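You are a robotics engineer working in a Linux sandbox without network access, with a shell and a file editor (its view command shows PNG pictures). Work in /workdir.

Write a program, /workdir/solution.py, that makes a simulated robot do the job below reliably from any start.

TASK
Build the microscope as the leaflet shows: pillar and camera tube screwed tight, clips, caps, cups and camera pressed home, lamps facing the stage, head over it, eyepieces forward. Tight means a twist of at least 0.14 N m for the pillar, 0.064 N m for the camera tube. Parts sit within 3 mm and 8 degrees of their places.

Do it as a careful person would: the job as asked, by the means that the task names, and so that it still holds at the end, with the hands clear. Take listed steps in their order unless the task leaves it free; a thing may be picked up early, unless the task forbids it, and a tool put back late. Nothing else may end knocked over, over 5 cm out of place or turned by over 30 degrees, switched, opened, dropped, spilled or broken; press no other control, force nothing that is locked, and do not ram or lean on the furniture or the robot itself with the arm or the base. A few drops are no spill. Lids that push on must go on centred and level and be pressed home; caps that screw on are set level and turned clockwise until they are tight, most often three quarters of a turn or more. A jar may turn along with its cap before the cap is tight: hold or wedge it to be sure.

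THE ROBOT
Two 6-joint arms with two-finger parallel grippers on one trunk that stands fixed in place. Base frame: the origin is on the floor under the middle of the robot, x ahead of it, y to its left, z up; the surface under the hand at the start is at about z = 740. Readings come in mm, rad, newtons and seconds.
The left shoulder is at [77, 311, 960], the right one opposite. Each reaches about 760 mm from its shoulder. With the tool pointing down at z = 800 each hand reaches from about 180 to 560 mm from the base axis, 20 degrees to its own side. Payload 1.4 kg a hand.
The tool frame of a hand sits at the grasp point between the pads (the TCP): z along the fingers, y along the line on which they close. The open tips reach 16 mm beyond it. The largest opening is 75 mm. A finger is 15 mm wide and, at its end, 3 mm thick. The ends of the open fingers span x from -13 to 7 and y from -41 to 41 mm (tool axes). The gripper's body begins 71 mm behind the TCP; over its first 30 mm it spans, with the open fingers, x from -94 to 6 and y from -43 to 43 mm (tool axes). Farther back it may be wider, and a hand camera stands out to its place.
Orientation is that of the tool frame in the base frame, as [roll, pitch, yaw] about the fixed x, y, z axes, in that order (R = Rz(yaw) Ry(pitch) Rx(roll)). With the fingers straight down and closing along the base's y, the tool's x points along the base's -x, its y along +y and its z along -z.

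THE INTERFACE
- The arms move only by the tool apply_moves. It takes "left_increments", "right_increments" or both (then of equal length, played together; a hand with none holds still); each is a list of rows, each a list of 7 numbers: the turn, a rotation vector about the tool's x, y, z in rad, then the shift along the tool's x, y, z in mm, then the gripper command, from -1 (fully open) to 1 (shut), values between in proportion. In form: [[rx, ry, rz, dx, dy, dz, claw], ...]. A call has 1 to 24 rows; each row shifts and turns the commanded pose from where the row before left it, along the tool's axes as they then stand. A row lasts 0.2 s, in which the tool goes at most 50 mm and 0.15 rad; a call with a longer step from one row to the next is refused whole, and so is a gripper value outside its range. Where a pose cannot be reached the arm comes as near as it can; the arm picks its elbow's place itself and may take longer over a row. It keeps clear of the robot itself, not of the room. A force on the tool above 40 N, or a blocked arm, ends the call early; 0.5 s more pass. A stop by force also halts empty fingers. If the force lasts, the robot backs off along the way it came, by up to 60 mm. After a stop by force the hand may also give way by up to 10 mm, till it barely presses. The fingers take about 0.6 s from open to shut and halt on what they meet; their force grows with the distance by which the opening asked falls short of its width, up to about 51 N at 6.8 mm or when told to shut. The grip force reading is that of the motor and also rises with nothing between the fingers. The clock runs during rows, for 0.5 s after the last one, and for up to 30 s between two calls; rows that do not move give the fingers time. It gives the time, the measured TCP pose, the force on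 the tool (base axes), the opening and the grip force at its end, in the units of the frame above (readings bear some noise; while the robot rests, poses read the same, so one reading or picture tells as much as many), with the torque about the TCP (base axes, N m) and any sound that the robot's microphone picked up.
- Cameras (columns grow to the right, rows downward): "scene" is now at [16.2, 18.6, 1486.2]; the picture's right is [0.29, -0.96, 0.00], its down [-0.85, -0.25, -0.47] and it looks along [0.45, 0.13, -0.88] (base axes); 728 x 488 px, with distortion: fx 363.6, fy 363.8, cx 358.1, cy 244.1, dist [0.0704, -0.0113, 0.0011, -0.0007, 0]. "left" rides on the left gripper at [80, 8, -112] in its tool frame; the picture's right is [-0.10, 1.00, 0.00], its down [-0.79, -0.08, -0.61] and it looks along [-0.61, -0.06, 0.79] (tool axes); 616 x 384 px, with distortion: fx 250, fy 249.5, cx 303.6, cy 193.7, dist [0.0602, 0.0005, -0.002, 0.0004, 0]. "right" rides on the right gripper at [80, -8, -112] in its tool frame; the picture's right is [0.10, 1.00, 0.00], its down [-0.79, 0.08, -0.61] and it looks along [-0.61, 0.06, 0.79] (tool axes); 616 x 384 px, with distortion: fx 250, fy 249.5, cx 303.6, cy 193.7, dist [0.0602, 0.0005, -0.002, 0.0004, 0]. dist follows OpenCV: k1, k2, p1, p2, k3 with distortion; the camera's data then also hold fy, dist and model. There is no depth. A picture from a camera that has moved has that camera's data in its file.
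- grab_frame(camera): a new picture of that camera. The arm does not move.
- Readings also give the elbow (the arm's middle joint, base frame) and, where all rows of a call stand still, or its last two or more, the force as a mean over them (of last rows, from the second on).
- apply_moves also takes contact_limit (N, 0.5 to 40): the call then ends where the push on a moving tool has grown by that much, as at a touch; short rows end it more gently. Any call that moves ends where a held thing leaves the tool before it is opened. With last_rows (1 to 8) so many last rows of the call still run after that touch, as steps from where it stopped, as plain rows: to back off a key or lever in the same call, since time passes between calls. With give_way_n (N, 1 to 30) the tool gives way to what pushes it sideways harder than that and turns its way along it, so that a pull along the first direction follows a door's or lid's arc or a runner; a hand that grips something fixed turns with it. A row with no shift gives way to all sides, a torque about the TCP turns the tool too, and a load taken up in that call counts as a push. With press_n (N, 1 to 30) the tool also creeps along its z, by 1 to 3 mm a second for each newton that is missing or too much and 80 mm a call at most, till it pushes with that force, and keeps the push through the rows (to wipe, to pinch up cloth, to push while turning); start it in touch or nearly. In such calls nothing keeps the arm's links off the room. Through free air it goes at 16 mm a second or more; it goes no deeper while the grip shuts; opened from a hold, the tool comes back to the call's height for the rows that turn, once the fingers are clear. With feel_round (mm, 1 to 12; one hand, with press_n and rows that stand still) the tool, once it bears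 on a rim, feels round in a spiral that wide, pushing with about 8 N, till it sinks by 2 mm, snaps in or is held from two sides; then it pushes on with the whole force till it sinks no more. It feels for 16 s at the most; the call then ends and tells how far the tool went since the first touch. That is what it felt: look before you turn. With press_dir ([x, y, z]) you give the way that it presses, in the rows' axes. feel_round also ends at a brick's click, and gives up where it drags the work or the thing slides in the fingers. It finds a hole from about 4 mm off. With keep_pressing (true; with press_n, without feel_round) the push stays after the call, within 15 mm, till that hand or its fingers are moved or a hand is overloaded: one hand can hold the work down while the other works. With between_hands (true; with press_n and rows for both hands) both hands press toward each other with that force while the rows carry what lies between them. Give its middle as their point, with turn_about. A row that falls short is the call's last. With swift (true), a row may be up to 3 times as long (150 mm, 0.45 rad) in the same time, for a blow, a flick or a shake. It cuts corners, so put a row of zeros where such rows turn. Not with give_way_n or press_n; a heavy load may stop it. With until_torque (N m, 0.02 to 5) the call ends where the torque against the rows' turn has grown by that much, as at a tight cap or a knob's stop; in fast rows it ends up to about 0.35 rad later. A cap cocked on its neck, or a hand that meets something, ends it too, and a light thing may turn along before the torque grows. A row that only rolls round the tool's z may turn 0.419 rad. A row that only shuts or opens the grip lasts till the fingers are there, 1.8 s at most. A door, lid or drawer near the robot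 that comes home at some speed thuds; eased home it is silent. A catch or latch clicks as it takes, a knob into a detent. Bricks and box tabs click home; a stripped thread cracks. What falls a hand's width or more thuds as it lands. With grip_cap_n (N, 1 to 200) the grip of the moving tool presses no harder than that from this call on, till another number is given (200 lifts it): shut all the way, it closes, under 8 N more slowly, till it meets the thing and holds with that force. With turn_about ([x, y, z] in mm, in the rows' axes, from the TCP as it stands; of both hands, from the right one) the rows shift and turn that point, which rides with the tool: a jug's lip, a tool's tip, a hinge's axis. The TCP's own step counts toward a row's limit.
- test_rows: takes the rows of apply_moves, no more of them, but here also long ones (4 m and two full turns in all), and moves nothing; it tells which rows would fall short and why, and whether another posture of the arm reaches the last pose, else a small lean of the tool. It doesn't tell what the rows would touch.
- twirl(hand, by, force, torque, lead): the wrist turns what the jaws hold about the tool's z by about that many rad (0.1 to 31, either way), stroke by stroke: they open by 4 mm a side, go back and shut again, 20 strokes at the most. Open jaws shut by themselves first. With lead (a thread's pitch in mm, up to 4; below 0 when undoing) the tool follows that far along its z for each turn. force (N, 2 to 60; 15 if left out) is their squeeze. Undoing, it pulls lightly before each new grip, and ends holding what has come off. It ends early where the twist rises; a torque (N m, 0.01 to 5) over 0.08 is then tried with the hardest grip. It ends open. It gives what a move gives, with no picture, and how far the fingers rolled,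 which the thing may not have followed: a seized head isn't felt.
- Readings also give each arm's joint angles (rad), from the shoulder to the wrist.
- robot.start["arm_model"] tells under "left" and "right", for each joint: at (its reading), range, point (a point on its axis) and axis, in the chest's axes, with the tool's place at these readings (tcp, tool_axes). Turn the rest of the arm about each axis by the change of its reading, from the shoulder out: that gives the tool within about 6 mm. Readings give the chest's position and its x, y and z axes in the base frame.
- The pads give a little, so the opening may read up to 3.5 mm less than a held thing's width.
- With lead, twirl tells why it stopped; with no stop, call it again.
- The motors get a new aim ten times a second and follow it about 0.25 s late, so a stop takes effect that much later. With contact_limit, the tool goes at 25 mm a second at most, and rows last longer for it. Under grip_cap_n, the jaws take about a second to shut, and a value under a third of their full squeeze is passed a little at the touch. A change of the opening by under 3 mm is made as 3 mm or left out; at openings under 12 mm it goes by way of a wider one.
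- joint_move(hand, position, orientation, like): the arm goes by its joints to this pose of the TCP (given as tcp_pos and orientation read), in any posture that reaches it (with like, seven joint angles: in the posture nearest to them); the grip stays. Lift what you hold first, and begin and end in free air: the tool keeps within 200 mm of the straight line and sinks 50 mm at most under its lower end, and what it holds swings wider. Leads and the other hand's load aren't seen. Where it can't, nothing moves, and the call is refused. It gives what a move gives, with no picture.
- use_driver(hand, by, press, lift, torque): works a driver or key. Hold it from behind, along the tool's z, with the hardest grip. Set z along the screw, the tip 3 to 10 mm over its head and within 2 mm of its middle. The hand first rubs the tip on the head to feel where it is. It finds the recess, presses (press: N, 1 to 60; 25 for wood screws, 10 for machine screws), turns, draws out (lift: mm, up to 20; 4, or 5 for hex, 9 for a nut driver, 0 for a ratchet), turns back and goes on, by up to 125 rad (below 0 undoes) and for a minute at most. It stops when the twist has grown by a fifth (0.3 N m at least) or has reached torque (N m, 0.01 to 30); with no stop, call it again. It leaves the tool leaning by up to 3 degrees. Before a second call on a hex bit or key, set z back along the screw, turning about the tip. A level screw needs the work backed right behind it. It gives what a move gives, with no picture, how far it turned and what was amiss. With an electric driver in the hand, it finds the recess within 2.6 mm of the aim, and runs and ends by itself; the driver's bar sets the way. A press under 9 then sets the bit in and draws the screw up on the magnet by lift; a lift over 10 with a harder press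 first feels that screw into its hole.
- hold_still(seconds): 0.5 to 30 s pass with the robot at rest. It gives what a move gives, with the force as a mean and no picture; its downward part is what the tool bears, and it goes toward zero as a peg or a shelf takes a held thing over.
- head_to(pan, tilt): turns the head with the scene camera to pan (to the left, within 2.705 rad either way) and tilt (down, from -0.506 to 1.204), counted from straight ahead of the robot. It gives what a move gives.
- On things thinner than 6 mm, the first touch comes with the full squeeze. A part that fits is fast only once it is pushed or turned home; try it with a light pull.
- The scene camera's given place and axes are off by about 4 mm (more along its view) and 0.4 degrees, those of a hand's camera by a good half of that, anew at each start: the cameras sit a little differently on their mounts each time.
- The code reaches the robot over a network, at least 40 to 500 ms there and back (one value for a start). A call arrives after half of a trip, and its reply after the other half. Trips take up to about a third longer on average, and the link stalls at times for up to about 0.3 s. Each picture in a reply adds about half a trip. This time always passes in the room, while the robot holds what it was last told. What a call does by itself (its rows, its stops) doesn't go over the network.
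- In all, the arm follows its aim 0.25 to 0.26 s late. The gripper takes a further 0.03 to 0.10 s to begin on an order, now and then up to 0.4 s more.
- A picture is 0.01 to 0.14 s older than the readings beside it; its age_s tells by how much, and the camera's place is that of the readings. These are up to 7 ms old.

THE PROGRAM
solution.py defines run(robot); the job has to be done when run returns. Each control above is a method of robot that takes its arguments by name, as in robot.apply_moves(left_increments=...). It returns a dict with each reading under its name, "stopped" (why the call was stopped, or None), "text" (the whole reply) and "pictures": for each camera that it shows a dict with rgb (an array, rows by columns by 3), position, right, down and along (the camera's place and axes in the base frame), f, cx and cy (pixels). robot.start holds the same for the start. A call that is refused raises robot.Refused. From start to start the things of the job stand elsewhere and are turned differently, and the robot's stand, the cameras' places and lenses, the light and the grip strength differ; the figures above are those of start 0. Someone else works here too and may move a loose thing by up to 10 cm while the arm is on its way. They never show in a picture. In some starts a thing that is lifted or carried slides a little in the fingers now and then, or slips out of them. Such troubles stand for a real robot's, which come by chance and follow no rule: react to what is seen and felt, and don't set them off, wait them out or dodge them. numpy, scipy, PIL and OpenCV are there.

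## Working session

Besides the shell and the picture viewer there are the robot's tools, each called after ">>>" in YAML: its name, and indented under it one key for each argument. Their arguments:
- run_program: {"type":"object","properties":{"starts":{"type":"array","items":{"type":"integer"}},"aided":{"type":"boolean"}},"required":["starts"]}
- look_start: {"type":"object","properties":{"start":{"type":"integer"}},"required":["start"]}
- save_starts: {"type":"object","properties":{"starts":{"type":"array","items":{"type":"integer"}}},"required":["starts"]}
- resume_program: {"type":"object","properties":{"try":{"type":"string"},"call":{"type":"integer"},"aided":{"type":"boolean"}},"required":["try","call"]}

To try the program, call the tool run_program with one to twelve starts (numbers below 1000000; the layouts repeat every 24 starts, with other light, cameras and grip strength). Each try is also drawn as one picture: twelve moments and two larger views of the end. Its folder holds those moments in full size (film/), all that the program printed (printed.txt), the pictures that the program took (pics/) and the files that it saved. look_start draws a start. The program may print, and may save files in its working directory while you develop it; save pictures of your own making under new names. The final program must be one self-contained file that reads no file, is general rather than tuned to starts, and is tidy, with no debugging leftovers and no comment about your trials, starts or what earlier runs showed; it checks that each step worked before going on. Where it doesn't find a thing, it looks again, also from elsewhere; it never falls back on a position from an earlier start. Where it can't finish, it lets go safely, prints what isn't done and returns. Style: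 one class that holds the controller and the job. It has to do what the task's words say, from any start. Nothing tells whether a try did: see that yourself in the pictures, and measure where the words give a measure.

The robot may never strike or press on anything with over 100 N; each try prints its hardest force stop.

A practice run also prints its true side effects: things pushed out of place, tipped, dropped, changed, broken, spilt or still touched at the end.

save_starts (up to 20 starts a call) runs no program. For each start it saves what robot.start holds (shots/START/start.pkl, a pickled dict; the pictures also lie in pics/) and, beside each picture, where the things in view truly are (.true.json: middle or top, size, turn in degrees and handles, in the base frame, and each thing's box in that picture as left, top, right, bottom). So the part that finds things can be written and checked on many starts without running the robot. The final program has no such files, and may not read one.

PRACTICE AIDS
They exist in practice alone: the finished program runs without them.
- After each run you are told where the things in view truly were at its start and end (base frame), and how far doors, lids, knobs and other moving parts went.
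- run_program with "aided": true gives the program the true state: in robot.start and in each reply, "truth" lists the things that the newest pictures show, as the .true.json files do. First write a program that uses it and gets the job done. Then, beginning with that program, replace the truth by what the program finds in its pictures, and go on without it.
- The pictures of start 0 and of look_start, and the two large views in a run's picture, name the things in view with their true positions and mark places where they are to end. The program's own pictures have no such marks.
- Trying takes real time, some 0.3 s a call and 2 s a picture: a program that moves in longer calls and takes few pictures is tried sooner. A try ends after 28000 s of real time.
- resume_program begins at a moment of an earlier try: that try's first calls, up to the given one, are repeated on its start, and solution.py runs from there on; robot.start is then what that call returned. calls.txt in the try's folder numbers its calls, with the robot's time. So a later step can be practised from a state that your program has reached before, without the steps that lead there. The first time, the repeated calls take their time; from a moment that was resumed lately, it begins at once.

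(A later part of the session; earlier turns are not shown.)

```bash
cd /workdir; cat src/d_*.py src/e_*.py
```

```text
# ---------------------------------------------------------------- pictures and the edges in them

TABLE = 740.0


class Picture:
    """One picture with its lens, and the camera's pose as the robot reads it."""

    def __init__(self, data):
        self.rgb = np.asarray(data["rgb"])
        self.height, self.width = self.rgb.shape[:2]
        self.lens = np.array([[data["f"], 0, data["cx"]], [0, data["fy"], data["cy"]], [0, 0, 1.0]])
        self.distortion = np.array(data["dist"], float)
        self.read = frame(data["position"], square(np.column_stack([data["right"], data["down"], data["along"]])))
        self.smooth = cv2.GaussianBlur(self.rgb.astype(np.float32), (0, 0), 0.7)

    def project(self, points):
        """Pixels of points given in the camera's frame."""
        depth = np.maximum(points[..., 2], 1e-3)
        x, y = np.clip(points[..., 0] / depth, -2.2, 2.2), np.clip(points[..., 1] / depth, -2.2, 2.2)
        k1, k2, p1, p2, _ = self.distortion
        r2 = x * x + y * y
        scale = 1 + (k1 + k2 * np.minimum(r2, 3.5)) * np.minimum(r2, 3.5)
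        return np.stack([self.lens[0, 0] * (x * scale + 2 * p1 * x * y + p2 * (r2 + 2 * x * x)) + self.lens[0, 2],
                         self.lens[1, 1] * (y * scale + p1 * (r2 + 2 * y * y) + 2 * p2 * x * y) + self.lens[1, 2]], -1)

    def rays(self, pixels):
        """Unit rays through pixels, in the camera's frame."""
        flat = cv2.undistortPointsIter(np.asarray(pixels, float).reshape(-1, 1, 2), self.lens, self.distortion,
                                       None, None, (cv2.TERM_CRITERIA_COUNT, 12, 0)).reshape(-1, 2)
        return unit(np.column_stack([flat, np.ones(len(flat))]))

    def contains(self, pixels, margin=0):
        return ((pixels[..., 0] >= margin) & (pixels[..., 0] <= self.width - 1 - margin)
                & (pixels[..., 1] >= margin) & (pixels[..., 1] <= self.height - 1 - margin))

    def sample(self, pixels, image=None):
        pixels = np.asarray(pixels, np.float32)
        return cv2.remap(self.smooth if image is None else image, pixels[..., 0], pixels[..., 1], cv2.INTER_LINEAR,
                         borderMode=cv2.BORDER_REPLICATE)


def cast(scene, camera, rays):
    """Depth, material and owner (index into the scene, -1 for the table) along rays of a camera."""
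    rays = rays @ camera[:3, :3].T
    depth = np.where(rays[:, 2] < -1e-3, (TABLE - 6 - camera[2, 3]) / np.minimum(rays[:, 2], -1e-3), 1e5)
    material, owner = np.where(depth < 1500, MAT, NOTHING), np.full(len(rays), -1)
    for index, (shape, pose) in enumerate(scene):
        far, kind = shape.cast((camera[:3, 3] - pose[:3, 3]) @ pose[:3, :3], rays @ pose[:3, :3])
        nearer = far < depth
        depth[nearer], material[nearer], owner[nearer] = far[nearer], kind[nearer], index
    return depth, material, owner


class Edges:
    """The visible edges of one thing of a scene, and the picture's contrast across each of them."""

    STEP = 0.5

    def __init__(self, picture, camera, scene, index, most=360):
        shape, pose = scene[index]
        self.picture = picture
        seen = inverse(camera) @ pose
        points, directions, exists = shape.outline(inverse(seen)[:3, 3])
        inside = apply(seen, points)
        pixels = picture.project(inside)
        tangents = picture.project(inside + 0.2 * directions @ seen[:3, :3].T) - pixels
        sight = np.linalg.norm(tangents, axis=1) * inside[:, 2] / (0.2 * picture.lens[0, 0])
        ids = np.flatnonzero(exists & (inside[:, 2] > 20) & picture.contains(pixels, 3) & (sight > 0.25))
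        ids = ids[np.linspace(0, len(ids) - 1, min(len(ids), 3 * most)).astype(int)]
        self.count = 0
        if not len(ids):
            return
        far = np.linalg.norm(inside[ids], axis=1)
        ids = ids[cast(scene, camera, inside[ids] / far[:, None])[0] > far - 1.2]
        if not len(ids):
            return
        normals = unit(tangents[ids])[:, ::-1] * [1, -1]
        far = np.linalg.norm(inside[ids], axis=1)
        beside = np.concatenate([pixels[ids] + way * normals for way in (-1.6, -0.3, 0.3, 1.6)])
        depth, material, owner = (v.reshape(4, -1) for v in cast(scene, camera, picture.rays(beside)))
        sharp = (material[1] != material[2]) | (np.abs(depth[1] - depth[2]) > 6)
        sharp |= (material[0] != material[3]) & (ids >= len(points) - len(shape.ridges))
        thin = (material[0] == material[3]) & (material[1] != material[2])
        before, after = np.where(thin, material[1], material[0]), np.where(thin, material[2], material[3])
        contrast = COLOURS[after] - COLOURS[before]
        hidden = ((owner != index) & (owner >= 0) & ((depth < far - 2) | (material == NOTHING))).any(0)
        keep = sharp & ~hidden & (owner == index).any(0) & (np.linalg.norm(contrast, axis=1) > 45)
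        keep = np.flatnonzero(keep)
        keep = keep[np.linspace(0, len(keep) - 1, min(len(keep), most)).astype(int)]
        self.ids, self.count = ids[keep], len(keep)
        self.points, self.pixels, self.normals = points[self.ids], pixels[self.ids], normals[keep]
        self.shiny = ((before == METAL) | (after == METAL))[keep] & ((before != BLACK) & (after != BLACK))[keep]
        self.weight = np.where(self.shiny, 0.5, 1.0)
        self.contrast, self.before, self.after = contrast[keep], before[keep], after[keep]

    def measure(self, reach):
        """Samples the picture across each edge, so many pixels to both sides."""
        self.reach, contrast, before, after = reach, self.contrast, self.before, self.after
        self.offsets = np.arange(-self.reach, self.reach + 0.01, self.STEP)
        steps = np.arange(-self.reach - 1, self.reach + 1.01, self.STEP)
        line = self.pixels[:, None] + steps[None, :, None] * self.normals[:, None]
        sideways = self.normals[:, None, ::-1] * [0.8, -0.8]
        colours = (self.picture.sample(line + sideways) + self.picture.sample(line - sideways)) / 2
        change = colours[:, 4:] - colours[:, :-4]
        level = (colours[:, 4:] + colours[:, :-4]).mean(2) / 2
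        response = np.einsum("nsc,nc->ns", change, unit(contrast))
        grey = change.sum(2) / math.sqrt(3)
        green = (change @ [-0.75, 0.65, 0.1]) * ((after == MAT).astype(float) - (before == MAT))[:, None]
        on_mat = ((after == MAT) | (before == MAT))[:, None]
        shiny = np.where(on_mat, np.maximum(2.0 * green + 0.45 * np.abs(grey), 0),
                         0.8 * np.where(((before == WHITE) | (after == WHITE))[:, None], response, np.abs(grey)))
        response = np.where(self.shiny[:, None], shiny, response) * self.picture.contains(line[:, 2:-2])
        clearness = np.maximum(response, 0) / (0.25 * level + 25)
        self.strength = np.clip((clearness - 0.1) / 0.45, 0, 1)
        left, middle, right = response[:, :-2], response[:, 1:-1], response[:, 2:]
        peak = (middle > left) & (middle >= right)
        self.peaks = self.offsets[1:-1] + self.STEP * np.clip((right - left) / np.maximum(
            2 * (2 * middle - left - right), 1e-9), -0.5, 0.5)
        self.belief = peak * self.strength[:, 1:-1] * (0.6 + 0.4 * np.minimum(clearness[:, 1:-1] / 2, 1))

    def score(self, moves):
        """How well the edges fit when each is moved along its normal; one row of moves per guess."""
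        columns = np.rint((moves + self.reach) / self.STEP).astype(int)
        found = self.strength[np.arange(self.count), np.clip(columns, 0, len(self.offsets) - 1)]
        return (found * (np.abs(moves) <= self.reach)) @ self.weight / self.weight.sum()

    def match(self, moves, spread):
        """For each edge, where the picture has it and how sure that is, given that it is expected at moves."""
        likely = self.belief * np.exp(-0.5 * ((self.peaks - moves[:, None]) / spread) ** 2)
        total = likely.sum(1)
        return (likely * self.peaks).sum(1) / np.maximum(total, 1e-9), self.weight * total / (total + 0.15)

    def motion(self, camera, pose):
        """Where the edges lie along their normals for these poses, and how that changes with a step of the thing."""
        world = apply(pose, self.points)
        inside = (world - camera[:3, 3]) @ camera[:3, :3]
        pixels = self.picture.project(inside)
        slopes = np.stack([((self.picture.project(inside + 0.05 * axis) - pixels) * self.normals).sum(1) / 0.05
                           for axis in (X, Y, Z)], 1) @ camera[:3, :3].T
        return ((pixels - self.pixels) * self.normals).sum(1), np.hstack([slopes, cross(world - pose[:3, 3], slopes)])


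def search(edges, slopes, prior):
    """The step, drawn from a wide prior, under which the edges fit best."""
    random, root = np.random.default_rng(0), np.linalg.cholesky(prior)
    middle, scatter, best = np.zeros(6), np.eye(6), np.zeros((1, 6))
    for _ in range(8):
        guesses = np.vstack([best, middle + random.standard_normal((700, 6)) @ scatter.T])
        merit = edges.score(guesses @ (slopes @ root).T) - 0.004 * (guesses ** 2).sum(1)
        best = guesses[np.argsort(-merit)[:24]]
        middle, scatter = best[:5].mean(0), np.linalg.cholesky(np.cov(best.T) + 2e-4 * np.eye(6))
    return root @ best[0]


def align(picture, camera, scene, index, prior):
    """Fits a thing's edges, given the covariance of its pose against the camera.

    Gives the step to where it is seen, the information in the picture about that step with its gradient,
    and the share of its edges that were found; None if too little of it is in view."""
    shape, start = scene[index]
    scene, step, stiff = list(scene), np.zeros(6), np.linalg.inv(prior)
    edges = Edges(picture, camera, scene, index)
    if edges.count < 14:
        return None
    slopes = edges.motion(camera, start)[1]
    doubt = math.sqrt(np.percentile(((slopes @ prior) * slopes).sum(1), 85))
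    if doubt > 1.7:
        edges.measure(min(round(3 * doubt) + 2, 45))
        step = search(edges, slopes, prior)
    for spreads in ([(2.5, 1.8, 1.3)] if doubt > 4 else []) + [(1.6, 1.2, 0.9, 0.8)]:
        if step.any():
            scene[index] = shape, nudged(start, step)
            edges = Edges(picture, camera, scene, index)
            if edges.count < 14:
                return step, np.zeros((6, 6)), np.zeros(6), 0.0
        edges.measure(round(3 * spreads[0]))
        for width in spreads:
            moves, slopes = edges.motion(camera, nudged(start, step))
            found, weight = edges.match(moves, width)
            information = slopes.T @ (slopes * weight[:, None]) / width ** 2
            gradient = slopes.T @ (weight * (found - moves)) / width ** 2 + information @ step
            step = np.linalg.solve(stiff + information, gradient)
    return step, information, gradient, weight.sum() / edges.weight.sum()


# ---------------------------------------------------------------- the arms' build

SIDE = {"left": 1, "right": -1}
UPPER_ARM, FOREARM, WRIST, REACH = 264.0, np.array([-60.0, 0, 245.0]), 74.0, np.array([44.0, 0, 166.3])
JOINT_LOW = np.array([-2.5, -1.53, 0.035, -1.535, -1.535, -2.059])
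JOINT_HIGH = np.array([2.5, 2.05, 3.05, 1.535, 1.535, 2.059])
MASSES = np.array([1.2, 0.9, 0.45, 0.4, 0.75])


def spin(axis, angles):
    """Rotation matrices about coordinate axis 0, 1 or 2, for any array of angles."""
    angles = np.asarray(angles, float)
    m = np.zeros(angles.shape + (3, 3))
    i, j = (axis + 1) % 3, (axis + 2) % 3
    m[..., axis, axis] = 1
    m[..., i, i] = m[..., j, j] = np.cos(angles)
    m[..., j, i] = np.sin(angles)
    m[..., i, j] = -m[..., j, i]
    return m


def frames(places, axes):
    poses = np.zeros(np.broadcast_shapes(np.shape(places)[:-1], np.shape(axes)[:-2]) + (4, 4))
    poses[..., :3, :3], poses[..., :3, 3], poses[..., 3, 3] = axes, places, 1
    return poses


def spread(poses, points):
    """Points given in a frame, placed at each of an array of poses."""
    return points @ np.swapaxes(poses[..., :3, :3], -1, -2) + poses[..., None, :3, 3]


def shoulder(hand):
    return np.array([60.0, 300.0 * SIDE[hand], 960.0])


def skeleton(hand, joints):
    """The tool's pose, and a point on each joint's axis with that axis; for any array of postures."""
    a = np.asarray(joints, float)
    foot = spin(2, a[..., 0])
    upper, fore, wrist = (foot @ spin(1, a[..., 1:n].sum(-1)) for n in (2, 3, 4))
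    tool = wrist @ spin(0, a[..., 4]) @ spin(2, a[..., 5])
    steps = [shoulder(hand) + 0 * foot[..., 0], 20 * foot[..., 0], UPPER_ARM * upper[..., 2], fore @ FOREARM,
             WRIST * wrist[..., 2], 0 * foot[..., 0]]
    points = np.cumsum(np.stack(steps, -2), -2)
    axes = np.stack([foot[..., 2], foot[..., 1], foot[..., 1], foot[..., 1], wrist[..., 0], tool[..., 2]], -2)
    return frames(points[..., 5, :] + tool @ REACH, tool), points, axes


def forward(hand, joints):
    return skeleton(hand, joints)[0]


def backward(hand, poses):
    """The elbow-up posture for any array of tool poses; out of reach, the elbow's angle leaves its range."""
    axes = poses[..., :3, :3]
    w = poses[..., :3, 3] - axes @ REACH - shoulder(hand)
    yaw = np.arctan2(w[..., 1], w[..., 0])
    r = spin(2, -yaw) @ axes
    pitch = (np.arctan2(r[..., 0, 2], r[..., 2, 2]) + math.pi / 2) % (2 * math.pi) - math.pi / 2
    out, up = np.hypot(w[..., 0], w[..., 1]) - 20 - WRIST * np.sin(pitch), w[..., 2] - WRIST * np.cos(pitch)
    fore = np.linalg.norm(FOREARM)
    cosine = (out ** 2 + up ** 2 - UPPER_ARM ** 2 - fore ** 2) / (2 * UPPER_ARM * fore)
    bend = np.arccos(np.clip(cosine, -1, 1))
    lift = np.arctan2(out, up) - np.arctan2(fore * np.sin(bend), UPPER_ARM + fore * np.cos(bend))
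    elbow = bend - math.atan2(FOREARM[0], FOREARM[2])
    return np.stack([yaw, lift, elbow - 3 * np.maximum(cosine - 1, 0), pitch - lift - elbow,
                     -np.arcsin(np.clip(r[..., 1, 2], -1, 1)), np.arctan2(r[..., 1, 0], r[..., 1, 1])], -1)


def slack(joints):
    """How far a posture is from the nearest joint limit or from a stretched elbow."""
    room = np.minimum(joints - JOINT_LOW, JOINT_HIGH - joints)
    room[..., 2] = np.minimum(room[..., 2], (joints[..., 2] - 0.33) / 2.5)
    return room.min(-1)


def jacobian(hand, joints, point=None):
    """The step of the tool, taken at a point, for a turn of each joint."""
    tool, points, axes = skeleton(hand, joints)
    return np.vstack([cross(axes, (tool[:3, 3] if point is None else point) - points).T, axes.T])


def burden(hand, joints, load=0.0):
    """The torque in N m that the arm's own weight and a load in kg put on each joint."""
    tool, points, axes = skeleton(hand, joints)
    middles = np.vstack([(points[1:4] + points[2:5]) / 2, points[5], apply(tool, [-30, 0, -90]), tool[:3, 3]])
    weights = -9.81e-3 * np.append(MASSES, load)[:, None] * Z
    return np.array([axes[j] @ cross(middles - points[j], weights)[max(j - 1, 0):].sum(0) for j in range(6)])


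def tool_pose(reply, hand):
    return frame(reply[hand + "_tcp_pos"], Rotation.from_euler("xyz", reply[hand + "_orientation"]).as_matrix())


def joint_angles(reply, hand):
    yaw, lift, _, elbow, pitch, swivel, roll = reply[hand + "_joint angles"]
    return np.array([yaw, lift, elbow, pitch, swivel - math.pi / 2, roll]) * np.where([1, 0, 0, 0, 1, 1], -SIDE[hand], 1)


def gripper_balls():
    """Balls that fill a gripper: x, y, z in the tool's frame, radius, and the share of the opening that adds to y."""
    balls, sections = [], np.array(FINGER_SECTIONS[::-1]).T
    for z in (14.7, 11, 6.5, 1, -6, -15, -26, -40, -57):
        back, inner, outer = (np.interp(z, sections[0], values) for values in sections[1:])
        r = (outer - inner) / 2
        for x in np.linspace(back + r, 7.5 - r, int((7.5 - back - 2 * r) / (2 * r + 1.5)) + 2):
            balls += [(x, way * (inner + r), z, r, way / 2) for way in (1, -1)]
    balls += [(x, way * 23, z, 5, way / 2) for x in (-89, 3) for z in (-52, -63) for way in (1, -1)]
    balls += [(x, y, -86, 17, 0) for x in (-79, -56, -32, -9) for y in (-28, 0, 28)]
    balls += [(x, y, -72, 6, 0) for x in (-89, 1) for y in (-39, -13, 13, 39)]
    balls += [(-44, 0, -125, 38, 0), (-44, 0, -166, 44, 0), (5, 0, -122, 16, 0), (32, 0, -124, 14, 0), (58, 0, -124, 14, 0),
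              (84, 0, -124, 22, 0)]
    return np.array(balls)


BALLS = gripper_balls()
LINK_BALLS = [(1, 0.6, 42), (1, 1.0, 48), (2, 0.25, 46), (2, 0.5, 40), (2, 0.75, 38), (2, 1.0, 44), (3, 0.5, 42)]
RADII = np.concatenate([BALLS[:, 3], [r for _, _, r in LINK_BALLS], [42]])


def balls(hand, joints, width):
    """The middles of the balls that fill the gripper and the arm, for any array of postures."""
    tool, points, axes = skeleton(hand, joints)
    inside = BALLS[:, :3] + np.asarray(width, float)[..., None, None] * BALLS[:, 4:] * Y
    links = [points[..., j, :] * (1 - f) + points[..., j + 1, :] * f for j, f, _ in LINK_BALLS]
    motor = points[..., 4, :] - 42 * axes[..., 4, :]
    return np.concatenate([spread(tool, inside), np.stack(links + [motor], -2)], -2)
```

```bash
cd /workdir; cat src/f_*.py src/g_*.py
```

```text
# ---------------------------------------------------------------- what is known of the arms and the things

OFFSET, FLEX, LASH, PLAY, FOOT, MOUNT = (slice(i, i + 6) for i in range(0, 36, 6))
PLAY_SPREAD = np.array([0.8, 0.9, 1.2, 2, 2, 2]) * 1e-3
ARM_ERRORS = np.concatenate([np.zeros(6), [0, 0.8, 0.3, 7.4, 9, 0], [-1.5, -0.5, -0.1, -0.5, 0, -1], np.zeros(18)]) * 1e-3
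ARM_SPREAD = np.concatenate([[0.02, 0.02, 0.02, 0.05, 0.03, 0.04], [0, 0.001, 0.002, 0.005, 0.007, 0], np.full(6, 0.001),
                             PLAY_SPREAD, [14, 10, 8, 0.004, 0.006, 0.004], [1.8, 1.8, 2.5, 0.004, 0.004, 0.004]])
SCENE_SPREAD = np.array([4, 4, 7, 0.008, 0.008, 0.008])
FIRST = {"left": 0, "right": 36, "scene": 72, "things": 78}


def both(axes):
    return np.kron(np.eye(2), axes[:3, :3])


def doubt(shift, turn):
    """The covariance of a step with these deviations in mm and degrees, one number or three for each."""
    return np.diag(np.concatenate([np.broadcast_to(shift, 3), np.broadcast_to(turn, 3) * DEG]) ** 2)


class Thing:
    """A part or a fixture. Its pose counts from its holder: the room (None), a hand's name or another thing."""

    def __init__(self, kind, pose):
        self.kind, self.shape, self.pose, self.holder = kind, SHAPES[kind], pose, None
        self.seat, self.pinched, self.misses = None, None, 0


class Belief:
    """One Kalman filter over the errors of the arms and the cameras and the poses of all things."""

    def __init__(self):
        self.things, self.errors = [], np.concatenate([ARM_ERRORS, ARM_ERRORS, np.zeros(6)])
        self.covariance = np.diag(np.concatenate([ARM_SPREAD, ARM_SPREAD, SCENE_SPREAD]) ** 2)
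        self.read, self.width, self.mounts, self.mat = {}, {}, {}, None
        self.way, self.push = ({hand: np.zeros(6) for hand in SIDE} for _ in range(2))

    def span(self, owner, part=slice(0, 6)):
        first = FIRST[owner] if isinstance(owner, str) else FIRST["things"] + 6 * self.things.index(owner)
        return slice(first + part.start, first + part.stop)

    def take_reading(self, hand, joints, width):
        """An arm's play changes as it moves, so what was learnt of it fades."""
        kept = math.exp(-np.linalg.norm(joints - self.read.get(hand, joints)) / 0.35)
        span = self.span(hand, PLAY)
        self.errors[span] *= kept
        self.covariance[span] *= kept
        self.covariance[:, span] *= kept
        self.covariance[span, span] += (1 - kept ** 2) * np.diag(PLAY_SPREAD ** 2)
        self.way[hand] = np.clip(self.way[hand] + (joints - self.read.get(hand, joints)) / 0.0015, -1, 1)
        self.read[hand], self.width[hand] = joints, width

    def held(self, hand):
        return next((thing for thing in self.things if thing.holder == hand), None)

    def torques(self, hand, read):
        """What weighs on an arm's joints: itself, its load and the push that it gives."""
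        return burden(hand, read, self.load(hand)) - self.push[hand]

    def load(self, hand):
        return sum(WEIGHTS.get(thing.kind, 0) for thing in self.things if thing.holder == hand)

    def bend(self, hand, read):
        """What has to be added to an arm's readings to get its true joint angles."""
        offset, flex, lash, play = (self.errors[self.span(hand, part)] for part in (OFFSET, FLEX, LASH, PLAY))
        return offset + flex * self.torques(hand, read) + lash * self.way[hand] + play

    def posture(self, hand):
        return self.read[hand] + self.bend(hand, self.read[hand])

    def foot(self, hand):
        """Takes an arm's nominal frame to the room's."""
        return nudged(frame(shoulder(hand)), self.errors[self.span(hand, FOOT)]) @ frame(-shoulder(hand))

    def locate(self, owner):
        """The pose of a hand's tool or of a thing, and its step for a step of each of the filter's unknowns."""
        slopes = np.zeros((6, len(self.covariance)))
        if owner is None:
            return np.eye(4), slopes
        if isinstance(owner, str):
            joints, foot = self.posture(owner), self.foot(owner)
            pose, moves = foot @ forward(owner, joints), both(foot) @ jacobian(owner, joints)
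            slopes[:, self.span(owner, OFFSET)] = slopes[:, self.span(owner, PLAY)] = moves
            slopes[:, self.span(owner, FLEX)] = moves * self.torques(owner, self.read[owner])
            slopes[:, self.span(owner, LASH)] = moves * self.way[owner]
            slopes[:, self.span(owner, FOOT)] = lever(pose[:3, 3] - shoulder(owner))
            return pose, slopes
        holder, slopes = self.locate(owner.holder)
        pose = holder @ owner.pose
        slopes = lever(pose[:3, 3] - holder[:3, 3]) @ slopes
        slopes[:, self.span(owner)] += both(pose)
        return pose, slopes

    def pose(self, owner):
        if owner is None:
            return np.eye(4)
        if isinstance(owner, str):
            return self.foot(owner) @ forward(owner, self.posture(owner))
        return self.pose(owner.holder) @ owner.pose

    def camera(self, name, picture):
        if name == "scene":
            pose, slopes, span = picture.read, np.zeros((6, len(self.covariance))), self.span(name)
        else:
            tool, slopes = self.locate(name)
            mount = self.mounts.setdefault(name, inverse(forward(name, self.read[name])) @ picture.read)
            pose, span = tool @ mount, self.span(name, MOUNT)
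            slopes = lever(pose[:3, 3] - tool[:3, 3]) @ slopes
        slopes[:, span] += both(pose)
        return pose @ nudged(np.eye(4), self.errors[span]), slopes

    def add(self, kind, pose, covariance):
        """A new thing; the covariance is that of a step of its middle, in the room's axes."""
        thing = Thing(kind, pose)
        self.things.append(thing)
        self.covariance = np.pad(self.covariance, (0, 6))
        self.loosen(thing, covariance)
        return thing

    def forget(self, thing):
        kept = np.delete(np.arange(len(self.covariance)), self.span(thing))
        self.covariance = self.covariance[np.ix_(kept, kept)]
        self.things.remove(thing)

    def loosen(self, thing, covariance, step=np.zeros(6)):
        """Allows that a thing has moved against its holder; counted as a step of its middle in the room's axes."""
        own = lever(-thing.shape.middle) @ both(self.pose(thing)).T
        self.covariance[self.span(thing), self.span(thing)] += own @ covariance @ own.T
        thing.pose = thing.pose @ nudged(np.eye(4), own @ step)

    def in_grip(self, part, shift, turn):
        """The covariance of a step of a held part's middle, for deviations at the pinched point in the tool's axes."""
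        moves = lever(self.pose(part)[:3, :3] @ (part.shape.middle - part.pinched)) @ both(self.pose(part.holder))
        return moves @ doubt(shift, turn) @ moves.T

    def pin(self, thing, pose, covariance):
        """Sets a thing's pose against its holder afresh; the covariance is that of a step in its own frame."""
        span, thing.pose = self.span(thing), pose
        self.covariance[span] = self.covariance[:, span] = 0
        self.covariance[span, span] = covariance

    def hand_over(self, thing, holder):
        """From now on a thing rides with another holder."""
        (pose, slopes), (base, base_slopes), span = self.locate(thing), self.locate(holder), self.span(thing)
        change = np.eye(len(self.covariance))
        change[span] = both(pose).T @ (slopes - lever(pose[:3, 3] - base[:3, 3]) @ base_slopes)
        self.covariance = change @ self.covariance @ change.T
        thing.holder, thing.pose = holder, inverse(base) @ pose

    def update(self, slopes, information, gradient, floor):
        """Takes in evidence on the step that slopes stand for, which is never better than floor."""
        shared = self.covariance @ slopes.T
        gain = shared @ np.linalg.inv(np.eye(len(slopes)) + information @ (slopes @ shared + floor))
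        change = gain @ gradient
        self.covariance -= gain @ information @ shared.T
        self.covariance = (self.covariance + self.covariance.T) / 2
        self.errors += change[:FIRST["things"]]
        for thing in self.things:
            thing.pose = thing.pose @ nudged(np.eye(4), change[self.span(thing)])

    def constrain(self, slopes, wanted, deviation):
        """Takes in that the steps which slopes stand for have these values."""
        information = np.diag(1 / np.broadcast_to(deviation, len(slopes)) ** 2)
        self.update(slopes, information, information @ wanted, 0)

    def between(self, thing, other, point):
        """The slopes of a thing's step against another thing or a hand, taken at a point of the room."""
        (a, slopes), (b, other_slopes) = self.locate(thing), self.locate(other)
        return lever(point - a[:3, 3]) @ slopes - lever(point - b[:3, 3]) @ other_slopes

    def scene(self, *hands):
        """The shapes and poses of all things, then of the four fingers, then of the rest of the robot."""
        fingers, rest = [], [(TRUNK, np.eye(4))]
        for hand in hands or SIDE:
            tool, joints = self.pose(hand), apply(self.foot(hand), skeleton(hand, self.posture(hand))[1])
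            fingers += [(FINGERS[way], tool @ frame(way * self.width[hand] / 2 * Y)) for way in (1, -1)]
            rest += [(link, frame(a, rot(swing(Z, b - a)))) for link, a, b in zip(LINKS, joints[1:], joints[2:])]
            rest.append((GRIPPER, tool))
        return [(thing.shape, self.pose(thing)) for thing in self.things] + fingers + rest

    def observe(self, name, picture, thing, least=0.42, extra=None):
        """Fits a thing, or with thing = 0 or 1 a finger of the camera's hand, and learns from it if it fits.

        Gives the share of its edges that were found, or None if it is out of sight. With extra, the thing may have
        moved by a step of that covariance, and nothing is learnt: the share comes with the step that was seen."""
        scene, (camera, camera_slopes) = self.scene(), self.camera(name, picture)
        if isinstance(thing, Thing):
            index, (pose, slopes) = self.things.index(thing), self.locate(thing)
        else:
            index, (tool, slopes) = len(self.things) + 2 * list(SIDE).index(name) + thing, self.locate(name)
            pose = scene[index][1]
            slopes = lever(pose[:3, 3] - tool[:3, 3]) @ slopes
        shape = scene[index][0]
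        slopes = slopes - lever(pose[:3, 3] - camera[:3, 3]) @ camera_slopes
        sight = apply(pose, shape.middle) - camera[:3, 3]
        blur = 0.2 + 0.12 * np.linalg.norm(sight) / picture.lens[0, 0]
        floor = doubt(blur, blur / shape.radius / DEG)
        floor[:3, :3] += np.outer(sight, sight) * (blur / shape.radius) ** 2
        to_origin = lever(-pose[:3, :3] @ shape.middle)
        floor = to_origin @ floor @ to_origin.T
        prior = slopes @ self.covariance @ slopes.T + floor + (0 if extra is None else to_origin @ extra @ to_origin.T)
        fit = align(picture, camera, scene, index, prior)
        if fit is None:
            return None
        step, information, gradient, share = fit
        if extra is not None:
            return share, lever(pose[:3, :3] @ shape.middle) @ step
        if step @ np.linalg.solve(prior, step) > 40:
            return 0.0
        if share > least:
            self.update(slopes, information, gradient, floor)
        return share


# ---------------------------------------------------------------- how the parts are held, and where they go

ROUND = {"filter", "plate", "pillar", "sleeve", "cap", "tube", "eyepiece", "cup"}
SWIVELS = {"clip", "lamp", "arm", "head", "camera"}
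STEP = 7.5 * DEG
TIP, PAD = [(2.2, 14), (5, 13.7)], [(2, 11), (0, 5), (-4, 0)]


def around(point, width, cost, depths, count=1, axis=Z):
    """Handles across a round piece, in so many directions; the point may be given by its height on the part's axis."""
    point = np.array(point) if np.ndim(point) else point * Z
    return [(point, rot(2 * math.pi * i / count * axis) @ cross(axis, X), width, cost, depths) for i in range(count)]


def across(point, closing, width, cost, depths=PAD):
    return [(np.array(point), way * closing, width, cost, depths) for way in (1, -1)]


HANDLES = {
    "filter": around(1.5, 40, 0, None),
    "plate": around(2.5, 60, 0, None),
    "clip": around(9.5, 11, 0, TIP, 24) + across((0, -13, 2.7), Z, 1, 1, TIP) + across((0, -28, 2.7), Z, 1, 1.2, TIP),
    "lamp": around(13, 14.6, 0, TIP, 24) + across((0, -26.6, 52.6), rot(32 * DEG * X) @ Z, 17, 1.5, TIP)
    + across((0, 0, 36), Y, 4.8, 1.5, TIP),
    "pillar": around(70, 22, 0.2, PAD[1:]) + around(100, 22, 0, PAD[1:]) + around(130, 22, 0.1, PAD[1:]),
    "sleeve": around(45, 32, 0, PAD[1:]) + around(58, 32, 0.1, PAD[:2]),
    "arm": around(34, 44.4, 0.2, PAD, 24) + around(22, 44.4, 0.2, PAD[1:], 24) + across((0, -39.4, 28), X, 64, 0.3)
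    + [h for a in range(-90, 91, 45) for h in across(rot(a * DEG * Z) @ [0, -30.6, 10] - 105.5 * Y, rot(a * DEG * Z) @ Y, 7.2, 3, PAD[:1])],
    "cap": around(7.5, 26, 0, TIP + PAD[:1]) + around(10, 26, 0.5, TIP),
    "head": [h for y, z, cost in ((-4, 46, 0), (6, 48, 0.1), (18, 48, 0.3), (6, 38, 0.1)) for h in across((0, y, z), X, 56, cost)]
    + around(17, 58.8, 0.3, PAD[:2], 24) + around(-11, 50, 1.5, PAD[:2], 24)
    + [h for x in (-1, 1) for h in across((37 * x, -38.5, 42), Y, 36, 2) + across((37 * x, -40, 43.2), Z, 26.5, 2)
       + around([28 * x, -56.4, 82.7] - 12 * TUBE_AXIS, 30, 2.5, PAD[:2], 12, TUBE_AXIS)],
    "tube": around(17, 30, 0, PAD) + around(25, 30, 0.1, PAD[:2]) + around(9, 30, 0.5, PAD[:1]),
    "camera": around(22, 38, 0, PAD) + around(29, 38, 0.1, TIP + PAD[:2]),
    "eyepiece": around(13, 29, 0, PAD) + around(18, 29, 0.3, TIP),
    "cup": around(8, 32.9, 0, TIP + PAD[:1]),
}


class Grips:
    """The ways to pinch one kind of part: the tool's pose in the part's frame, the pinched point, width and cost."""

    known = {}

    def __init__(self, kind):
        found = []
        for point, closing, width, cost, depths in HANDLES[kind]:
            for tilt in np.arange(-24, 24) * STEP:
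                down = rot(tilt * closing) @ unit(cross(closing, cross(closing, Z if abs(closing[2]) < 0.99 else X)))
                axes = np.column_stack([cross(closing, down), closing, down])
                for x, z in depths or self.flush(axes, point[2]):
                    found.append((frame(point - axes @ [x, 0, z], axes), point, width, cost + 0.02 * max(z - 5, 0)))
        tools, points, widths, costs = (np.array(column, float) for column in zip(*found))
        inside = spread(tools, BALLS[:, :3] + widths[:, None, None] * BALLS[:, 4:] * Y)
        room = SHAPES[kind].distance(inside.reshape(-1, 3)).reshape(len(tools), -1) - BALLS[:, 3]
        kept = (room > np.where(BALLS[:, 2] > -60, -0.3, 4)).all(1)
        self.tools, self.points, self.widths, self.costs = tools[kept], points[kept], widths[kept], costs[kept]

    @staticmethod
    def flush(axes, height):
        """The point of the pads that takes a disc so that the fingers end level with its underside."""
        if axes[2, 2] > -0.6:
            return []
        corner = min([(7.5, 0, 16.2), (2.2, 0, 16.2), (-3, 0, 16.2)], key=lambda c: axes[2] @ c + 1e-3 * abs(c[0] - 2))
        return [(corner + (height - 0.8) * axes[2])[::2]]

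    @classmethod
    def of(cls, kind):
        if kind not in cls.known:
            cls.known[kind] = cls(kind)
        return cls.known[kind]


def about_z(pose, angles):
    return pose @ frames(np.zeros(3), spin(2, angles))


def twins(kind, pose):
    """The poses that a part may be taken to have when it has this one, as far as they are of use for a grip."""
    if kind not in ROUND:
        return about_z(pose, np.arange(4 if kind == "camera" else 1) * math.pi / 2)
    if abs(pose[2, 2]) > 0.7:
        return about_z(pose, np.arange(24) * 2 * STEP)
    return about_z(pose, math.atan2(pose[2, 1], pose[2, 0]) + np.array([0, math.pi]))


class Seat:
    """Where a part goes on another, how far it slides in, how it is made fast, and how far above it is let go."""

    def __init__(self, kind, on, place, entry, fit=None, axes=None, drop=0.0):
        self.kind, self.on, self.pose, self.entry, self.fit, self.drop = kind, on, frame(place, axes), entry, fit, drop
        self.parent = self.part = None


def leaflet_steps():
    """The seats in the leaflet's order. Each names the part that bears it; a cup, which of the two eyepieces."""
    lean, aim = spin(0, 30 * DEG), math.atan2(64, 52)
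    return [
        [Seat("filter", "base", (0, -30, DECK - 6.5), 6.5, drop=2.2)],
        [Seat("plate", "base", (0, -30, DECK - 3.5), 3.5, drop=2.7)],
        [Seat("clip", "base", (x, 10, DECK), 8, "press") for x in (-22, 22)],
        [Seat("lamp", "base", (way * 64, 22, DECK), 11, None, spin(2, -way * aim)) for way in (-1, 1)],
        [Seat("pillar", "base", (0, 75, 28), 13, "screw")],
        [Seat("sleeve", "pillar", (0, 0, 0), 158)],
        [Seat("arm", "pillar", (0, 0, 70), 88)],
        [Seat("cap", "pillar", (0, 0, 150.8), 7.2, "press")],
        [Seat("head", "arm", (0, -105.5, 17.5), 33)],
        [Seat("tube", "head", (0, 8, 61), 6.5, "screw")],
        [Seat("camera", "tube", (0, 0, 33.1), 6.2, "press")],
        [Seat("eyepiece", "head", (x, -56.4, 82.7), 19.5, None, lean) for x in (-28, 28)],
        [Seat("cup", "eyepiece", (0, 0, 23.3), 4.6, "press") for _ in range(2)]]


def resting(kind, up, place=(0, 0), yaw=0.0):
    """The pose of a part that is laid on the table with this direction of its own upward, its middle over a place."""
    shape, axes = SHAPES[kind], spin(2, yaw) @ rot(swing(up, Z) if up[2] > -0.999 else math.pi * X)
    for _ in range(4):
        down, (normals, depths) = -axes[2], shape.hull
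        with np.errstate(divide="ignore"):
            face = normals[np.where(normals @ down > 0, depths / (normals @ down), np.inf).argmin()]
        axes = rot(swing(axes @ face, -Z)) @ axes
    return frame([*(place - (axes @ shape.middle)[:2]), TABLE - (shape.cloud @ axes[2]).min()], axes)


RESTS = {kind: [Z] for kind in HANDLES}
RESTS.update(clip=[X, -X], lamp=[X, -X], tube=[Z, X], eyepiece=[Z, X], sleeve=[Z], camera=[Z, X], cap=[Z, X])
```

```bash
cd /workdir; cat src/h_*.py
```

```text
# ---------------------------------------------------------------- free room, and the ways through it

FAR = 30.0
OTHER = {"left": "right", "right": "left"}
PARK = np.array([0, -0.7, 1.6, 0.3, 0, 0])
SIGHT = np.linspace([18, 0, -15], [70, 0, -115], 9)
PADDED = RADII + np.concatenate([np.clip((10 - BALLS[:, 2]) * 0.04, 0, 6), np.full(len(RADII) - len(BALLS), 10)])


class Space:
    """What one arm may run into. Postures are true joint angles, and a gap is never counted as more than FAR."""

    def __init__(self, belief, hand, without=()):
        self.hand, self.foot, self.mat = hand, belief.foot(hand), belief.mat
        self.bend = belief.bend(hand, belief.read[hand])
        self.solids = [(thing.shape, belief.pose(thing)) for thing in belief.things
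                       if thing not in without and thing.holder != hand]
        self.solids += [(BENCH, frame([0, self.mat[0, 1], TABLE])), (TRUNK, np.eye(4))]
        other = OTHER[hand]
        self.other = apply(belief.foot(other), balls(other, belief.posture(other), belief.width[other]))

    def postures(self, tools):
        return backward(self.hand, inverse(self.foot) @ tools)

    def tools(self, postures):
        return self.foot @ forward(self.hand, postures)

    def slack(self, postures):
        return slack(postures - self.bend)

    def gap(self, points, radii, solids=None):
        """The least gap between the surroundings and each row of balls."""
        gaps = np.minimum(points[..., 2] - TABLE, (self.mat[1] + 8 - points[..., :2]).min(-1)) - radii
        shape, gaps, points = gaps.shape, gaps.ravel(), points.reshape(-1, 3)
        radii = np.broadcast_to(radii, shape).ravel()
        low, high = points.min(0) - radii.max() - FAR, points.max(0) + radii.max() + FAR
        for solid, pose in self.solids if solids is None else solids:
            middle, reach = apply(pose, solid.middle), np.abs(pose[:3, :3]) @ (solid.high - solid.middle)
            if (middle + reach > low).all() and (middle - reach < high).all():
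                near = np.flatnonzero(points[:, 2] - radii < middle[2] + reach[2] + FAR)
                near = near[(np.abs(points[near] - middle) - reach).max(1) < radii[near] + FAR]
                gaps[near] = np.minimum(gaps[near], solid.distance((points[near] - pose[:3, 3]) @ pose[:3, :3]) - radii[near])
        near = np.flatnonzero(SIDE[self.hand] * points[:, 1] - radii < (SIDE[self.hand] * self.other[:, 1] + RADII).max() + FAR)
        if len(near):
            big = RADII > 12
            apart = cdist(points[near], self.other[big]) - RADII[big] - 15
            gaps[near] = np.minimum(gaps[near], apart.min(1) - radii[near])
        return np.minimum(gaps.reshape(shape), FAR)

    def clearance(self, postures, width, load=None):
        """The gaps that the fingertips leave, and those of the rest of the arm with its load (a shape and its pose)."""
        gaps = self.gap(apply(self.foot, balls(self.hand, postures, width)), PADDED)
        tips = np.flatnonzero(BALLS[:, 2] > -10)
        rest = np.delete(gaps, tips, -1).min(-1)
        if load is not None:
            rest = np.minimum(rest, self.gap(spread(self.tools(postures) @ load[1], load[0].sparse), 2).min(-1))
        return gaps[..., tips].min(-1), rest

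    def passable(self, start, end, width, load, margin):
        """Whether the joints may go straight from one posture to another; near the ends the margin shrinks."""
        ends = self.tools(np.linspace(start, end, 6))
        far = np.linalg.norm(np.diff(ends[:, :3, 3], axis=0), axis=1).sum() + 150 * np.abs(end - start)[3:].max()
        share = np.linspace(0, 1, int(far / 20) + 3)
        gaps = np.minimum(*self.clearance(start + share[:, None] * (end - start), width, load))
        return (gaps >= np.minimum(margin, np.minimum(gaps[0] + 0.1 * far * share, gaps[-1] + 0.1 * far * (1 - share)) - 1)).all()

    def route(self, start, end, width, load=None):
        """Postures that lead from one posture to another, or None."""
        if self.passable(start, end, width, load, 20):
            return [end]
        random, ends = np.random.default_rng(1), self.tools(np.array([start, end]))
        steps = (unit(random.normal(0, 1, (2, 14, 3)) + Z - ends[:, None, :3, 2]) * random.uniform(30, 150, (2, 14, 1)))
        steps[:, :3], steps[:, 3:5] = np.outer([40, 80, 140], [-0.3, 0, 1]), -ends[:, None, :3, 2] * [[40], [90]]
        near = self.postures(frames(ends[:, None, :3, 3] + steps, ends[:, None, :3, :3])).reshape(-1, 6)
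        share = random.uniform(0, 1, (300, 1))
        vias = start + share * (end - start)
        vias += random.uniform(0, 0.8, (300, 1)) * (PARK - vias) * [0.3, 1, 1, 1, 0.5, 0] + random.normal(0, 0.2, (300, 6))
        vias = np.vstack([near[self.slack(near) > 0.05], vias[self.slack(vias) > 0.1]])
        nodes = np.vstack([start, end, vias[np.minimum(*self.clearance(vias, width, load)) > 12][:90]])
        lengths = cdist(nodes * [3, 3, 2, 1, 1, 0.5], nodes * [3, 3, 2, 1, 1, 0.5]) + 0.3
        for margin in (20, 9):
            graph, checked = lengths.copy(), set()
            for _ in range(250):
                cost, before = dijkstra(graph, indices=1, return_predecessors=True)
                if not np.isfinite(cost[0]):
                    break
                path = [0]
                while path[-1] != 1:
                    path.append(before[path[-1]])
                for a, b in zip(path, path[1:]):
                    if (a, b) not in checked and not self.passable(nodes[a], nodes[b], width, load, margin):
                        graph[a, b] = graph[b, a] = np.inf
                        break
                    checked.add((a, b))
                else:
                    return list(nodes[path[1:]])
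        return None

    def access(self, grips, tools, out, spare, exact=True, graze=0.3):
        """What it costs to take or leave a part at each row of tool poses, one for each of its grips, when the part
        leaves along out, the fingers open by spare and their tips may graze what lies round it by so much."""
        costs, open_ = np.full(tools.shape[:2], np.inf), tools[..., 2, 2] < 0.2
        tools, which = tools[open_], np.nonzero(open_)[1]
        stages = np.stack([tools, tools @ frame(-35 * Z), frames(tools[:, :3, 3] + out, tools[:, :3, :3])], 1)
        postures = self.postures(stages)
        room = self.slack(postures).min(1)
        cost = np.where(room > 0.06, grips.costs[which] + 0.12 / np.maximum(room, 0.06), np.inf)
        good = np.flatnonzero(np.isfinite(cost))
        if len(good):
            low = (spread(tools[good], BALLS[:, :3])[..., 2] - PADDED[:len(BALLS)]).min(1)
            cost[good[low < TABLE - graze]] = np.inf
        for stage in range(3 if exact else 0):
            good = np.flatnonzero(np.isfinite(cost))
            if len(good):
                tips, rest = self.clearance(postures[good, stage], np.minimum(grips.widths[which[good]] + spare, 75))
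                squeeze = 1.5 / (np.maximum(rest, 0) + 1.5) + 1 / (np.maximum(tips, 0) + 1.5)
                cost[good] += np.where((tips > -graze) & (rest > 0.5 - graze), squeeze * (1 if stage == 0 else 0.4), np.inf)
        good = np.flatnonzero(np.isfinite(cost) & exact)
        if len(good):
            cost[good] += np.clip(-self.gap(spread(tools[good], SIGHT), 8, self.solids[:-2]).min(1) / 6, 0, 1.5)
        costs[open_] = cost
        return costs


class Stop:
    """A pose that a part may be taken from or left at, with its twins and what each grip of each hand costs there.

    With skews, the fingers may come at the part turned by so much about the vertical; it swings in as they shut."""

    def __init__(self, kind, poses, out, cost=0.0, seated=False, skews=(0,)):
        self.grips, self.out, self.cost, self.seated, self.exact = Grips.of(kind), out, cost, seated, False
        self.poses, self.skews = np.repeat(poses, len(skews), 0), np.tile(skews, len(poses))
        self.spare = 7 if seated else 14 + 30 * max(skews)

    def tools(self, twins=slice(None)):
        tools, turns = self.poses[twins, None] @ self.grips.tools, spin(2, self.skews[twins])[..., None, :, :]
        points = spread(self.poses[twins], self.grips.points)
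        return frames(points - (turns @ points[..., None])[..., 0], turns) @ tools if self.skews.any() else tools

    def rate(self, spaces, exact, graze=0.3):
        costs = np.hstack([space.access(self.grips, self.tools(), self.out, self.spare, exact, graze) for space in spaces])
        costs += 6 * np.abs(self.skews)[:, None]
        self.exact, self.twin, self.costs = exact, costs.argmin(0), costs.min(0) + (0 if exact else 0.9)


class Leg:
    """One hand takes a part at one stop and leaves it at the next. The tool's pose as it comes (take), once the part
    has lined up (grip) and the pinched point count from the part, whose pose is this one at first and goal at last."""

    def __init__(self, hand, grip, pose, start, twin, end, end_twin):
        grips, own = start.grips, inverse(pose) @ start.poses[twin]
        self.hand, self.start, self.end, self.width = hand, start, end, grips.widths[grip]
        self.take, self.grip = inverse(pose) @ start.tools([twin])[0, grip], own @ grips.tools[grip]
        self.point, self.goal = apply(own, grips.points[grip]), end.poses[end_twin] @ inverse(own)


def free_spots(belief, space, part):
    """Places on the mat with the most room round them, spread over what the arms reach."""
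    low, high = belief.mat
    grid = np.mgrid[max(low[0] + 45, 240):600:20, low[1] + 60:high[1] - 60:20].reshape(2, -1).T
    room = np.full(len(grid), 140.0)
    for shape, pose in space.solids[:-2]:
        room = np.minimum(room, cdist(grid, apply(pose, shape.cloud[::3])[:, :2]).min(1))
    room -= np.hypot(*(part.shape.high - part.shape.middle)[:2]) if part.kind not in ("lamp", "clip") else part.shape.radius
    room = np.minimum(room, np.minimum(high[1] - grid[:, 1], 200) - 70)
    spots = []
    for wish in ((380, 0), (300, 0), (460, 0), (380, 130), (380, -130), (400, 300), (400, -300), (300, 200), (300, -200)):
        merit = np.where(room > 10, np.minimum(room, 70) - 0.3 * np.linalg.norm(grid - wish, axis=1), -np.inf)
        for spot in spots:
            merit[np.linalg.norm(grid - spot, axis=1) < 45] = -np.inf
        if np.isfinite(merit.max()):
            spots.append(grid[merit.argmax()])
    return spots


def seat_stops(belief, space, seat):
    """The seat as a stop; a part that swivels there may also be put in turned, at a cost."""
    pose = belief.pose(seat.parent) @ seat.pose @ frame(seat.drop * Z)
    out = pose[:3, 2] * (seat.entry + 12)
    if seat.kind in ROUND:
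        return [Stop(seat.kind, about_z(pose, np.arange(24) * 2 * STEP), out, 0, True)]
    stops = []
    for yaw in np.arange(-11, 13) * 2 * STEP if seat.kind != "camera" else np.arange(-2, 4) * 2 * STEP:
        sweep = about_z(pose, np.linspace(0, yaw, int(abs(yaw) / STEP) + 1))
        others = [solid for solid in space.solids if not np.allclose(solid[1], belief.pose(seat.parent))]
        above = SHAPES[seat.kind].sparse[SHAPES[seat.kind].sparse[:, 2] > 1]
        gaps = space.gap(spread(sweep, above), 0, others).min(1)
        if gaps.min() >= min(gaps[0] - 0.3, 3):
            stops.append(Stop(seat.kind, twins(seat.kind, sweep[-1]), out, 1.5 + abs(yaw) if yaw else 0, True))
    return stops


def plan(belief, part, seat, hands=tuple(SIDE)):
    """The cheapest way of a part to its seat, over the table where need be.

    Gives its cost and its legs: the hand, the grip, the poses to take and to leave the part at, and the stop."""
    kind, count = part.kind, len(Grips.of(part.kind).tools)
    spaces, pose = [Space(belief, hand, [part]) for hand in hands], belief.pose(part)
    stops, best = [None] + seat_stops(belief, spaces[0], seat), (np.inf, [])
    for stop in stops[1:]:
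        stop.rate(spaces, False)
    for by_table, skewed in ((False, False), (True, False), (True, True)):
        if skewed or not by_table:
            skews = np.arange(-4, 5) * 10 * DEG if skewed and not (kind in ROUND and abs(pose[2, 2]) > 0.7) else (0,)
            stops[0] = Stop(kind, twins(kind, pose), Z * (45 if kind == "head" else 25), skews=skews)
            stops[0].rate([Space(belief, hand) for hand in hands] if skewed else spaces, True, 1.2)
        else:
            for spot in free_spots(belief, spaces[0], part):
                for up in RESTS[kind]:
                    for yaw in np.arange(1 if kind in ROUND and up is Z else 12) * 4 * STEP:
                        stops.append(Stop(kind, twins(kind, resting(kind, up, spot, yaw)), 25 * Z, 2.0))
                        stops[-1].rate(spaces, False)
        while True:
            costs, fees = np.array([stop.costs for stop in stops]), np.array([stop.cost for stop in stops])
            seated = np.array([stop.seated for stop in stops])
            total, trails = np.where(np.arange(len(stops)) == 0, 0, np.inf), [[] for _ in stops]
            for _ in range(4 if by_table else 1):
                holding = np.where(seated, np.inf, total)[:, None] + costs
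                reached = holding.min(0) + costs + fees[:, None]
                trails = [trails[holding[:, grip].argmin()] + [(holding[:, grip].argmin(), grip, i)]
                          if reached[i, grip] < total[i] else trails[i] for i, grip in enumerate(reached.argmin(1))]
                total = np.minimum(total, reached.min(1))
            end = np.where(seated, total, np.inf).argmin()
            unsure = [stops[i] for _, _, i in trails[end] if not stops[i].exact]
            if not unsure:
                break
            unsure[-1].rate(spaces, True)
        if seated[end] and np.isfinite(total[end]):
            best = total[end], [Leg(hands[grip // count], grip % count, stops[a].poses[0] if a else pose, stops[a], stops[a].twin[grip],
                                    stops[b], stops[b].twin[grip]) for a, grip, b in trails[end]]
        if best[0] < (12 if by_table else 6):
            break
    return best


def best_stroke(belief, part, yaw, hands=tuple(SIDE)):
    """The grip that turns a seated part best about its axis by this angle, or by as much of it as one stroke can.

    Gives a leg from the part's present pose to that at the stroke's end, and the stroke's angle; or None."""
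    pose, grips, count = belief.pose(part), Grips.of(part.kind), max(math.ceil(abs(yaw) / STEP - 1e-6), 1)
    if part.kind in ROUND:
        starts = about_z(pose, np.arange(48) * math.copysign(STEP, yaw))
        poses, rows = starts, (np.arange(48)[:, None] + np.arange(count + 1)) % 48
    else:
        starts = twins(part.kind, pose)
        poses = np.concatenate([about_z(start, np.linspace(0, yaw, count + 1)) for start in starts])
        rows = np.arange(len(poses)).reshape(len(starts), -1)
    stop, best = Stop(part.kind, starts, np.zeros(3), 0, True), (np.inf,)
    lean = 1 + grips.tools[:, 2, 2]
    for hand in hands:
        costs = Space(belief, hand, [part]).access(grips, poses[:, None] @ grips.tools, np.zeros(3), stop.spare + 3)
        costs = np.maximum.accumulate(costs[rows], 1)[:, 1:] + 2 * lean
        costs += 2.5 * count / np.arange(1, count + 1)[:, None]
        best = min(best, (costs.min(), hand, *np.unravel_index(costs.argmin(), costs.shape)))
    if len(best) == 1 or not np.isfinite(best[0]):
        return None
    _, hand, twin, length, grip = best
    return Leg(hand, grip, pose, stop, twin, stop, twin), yaw * (length + 1) / count
```

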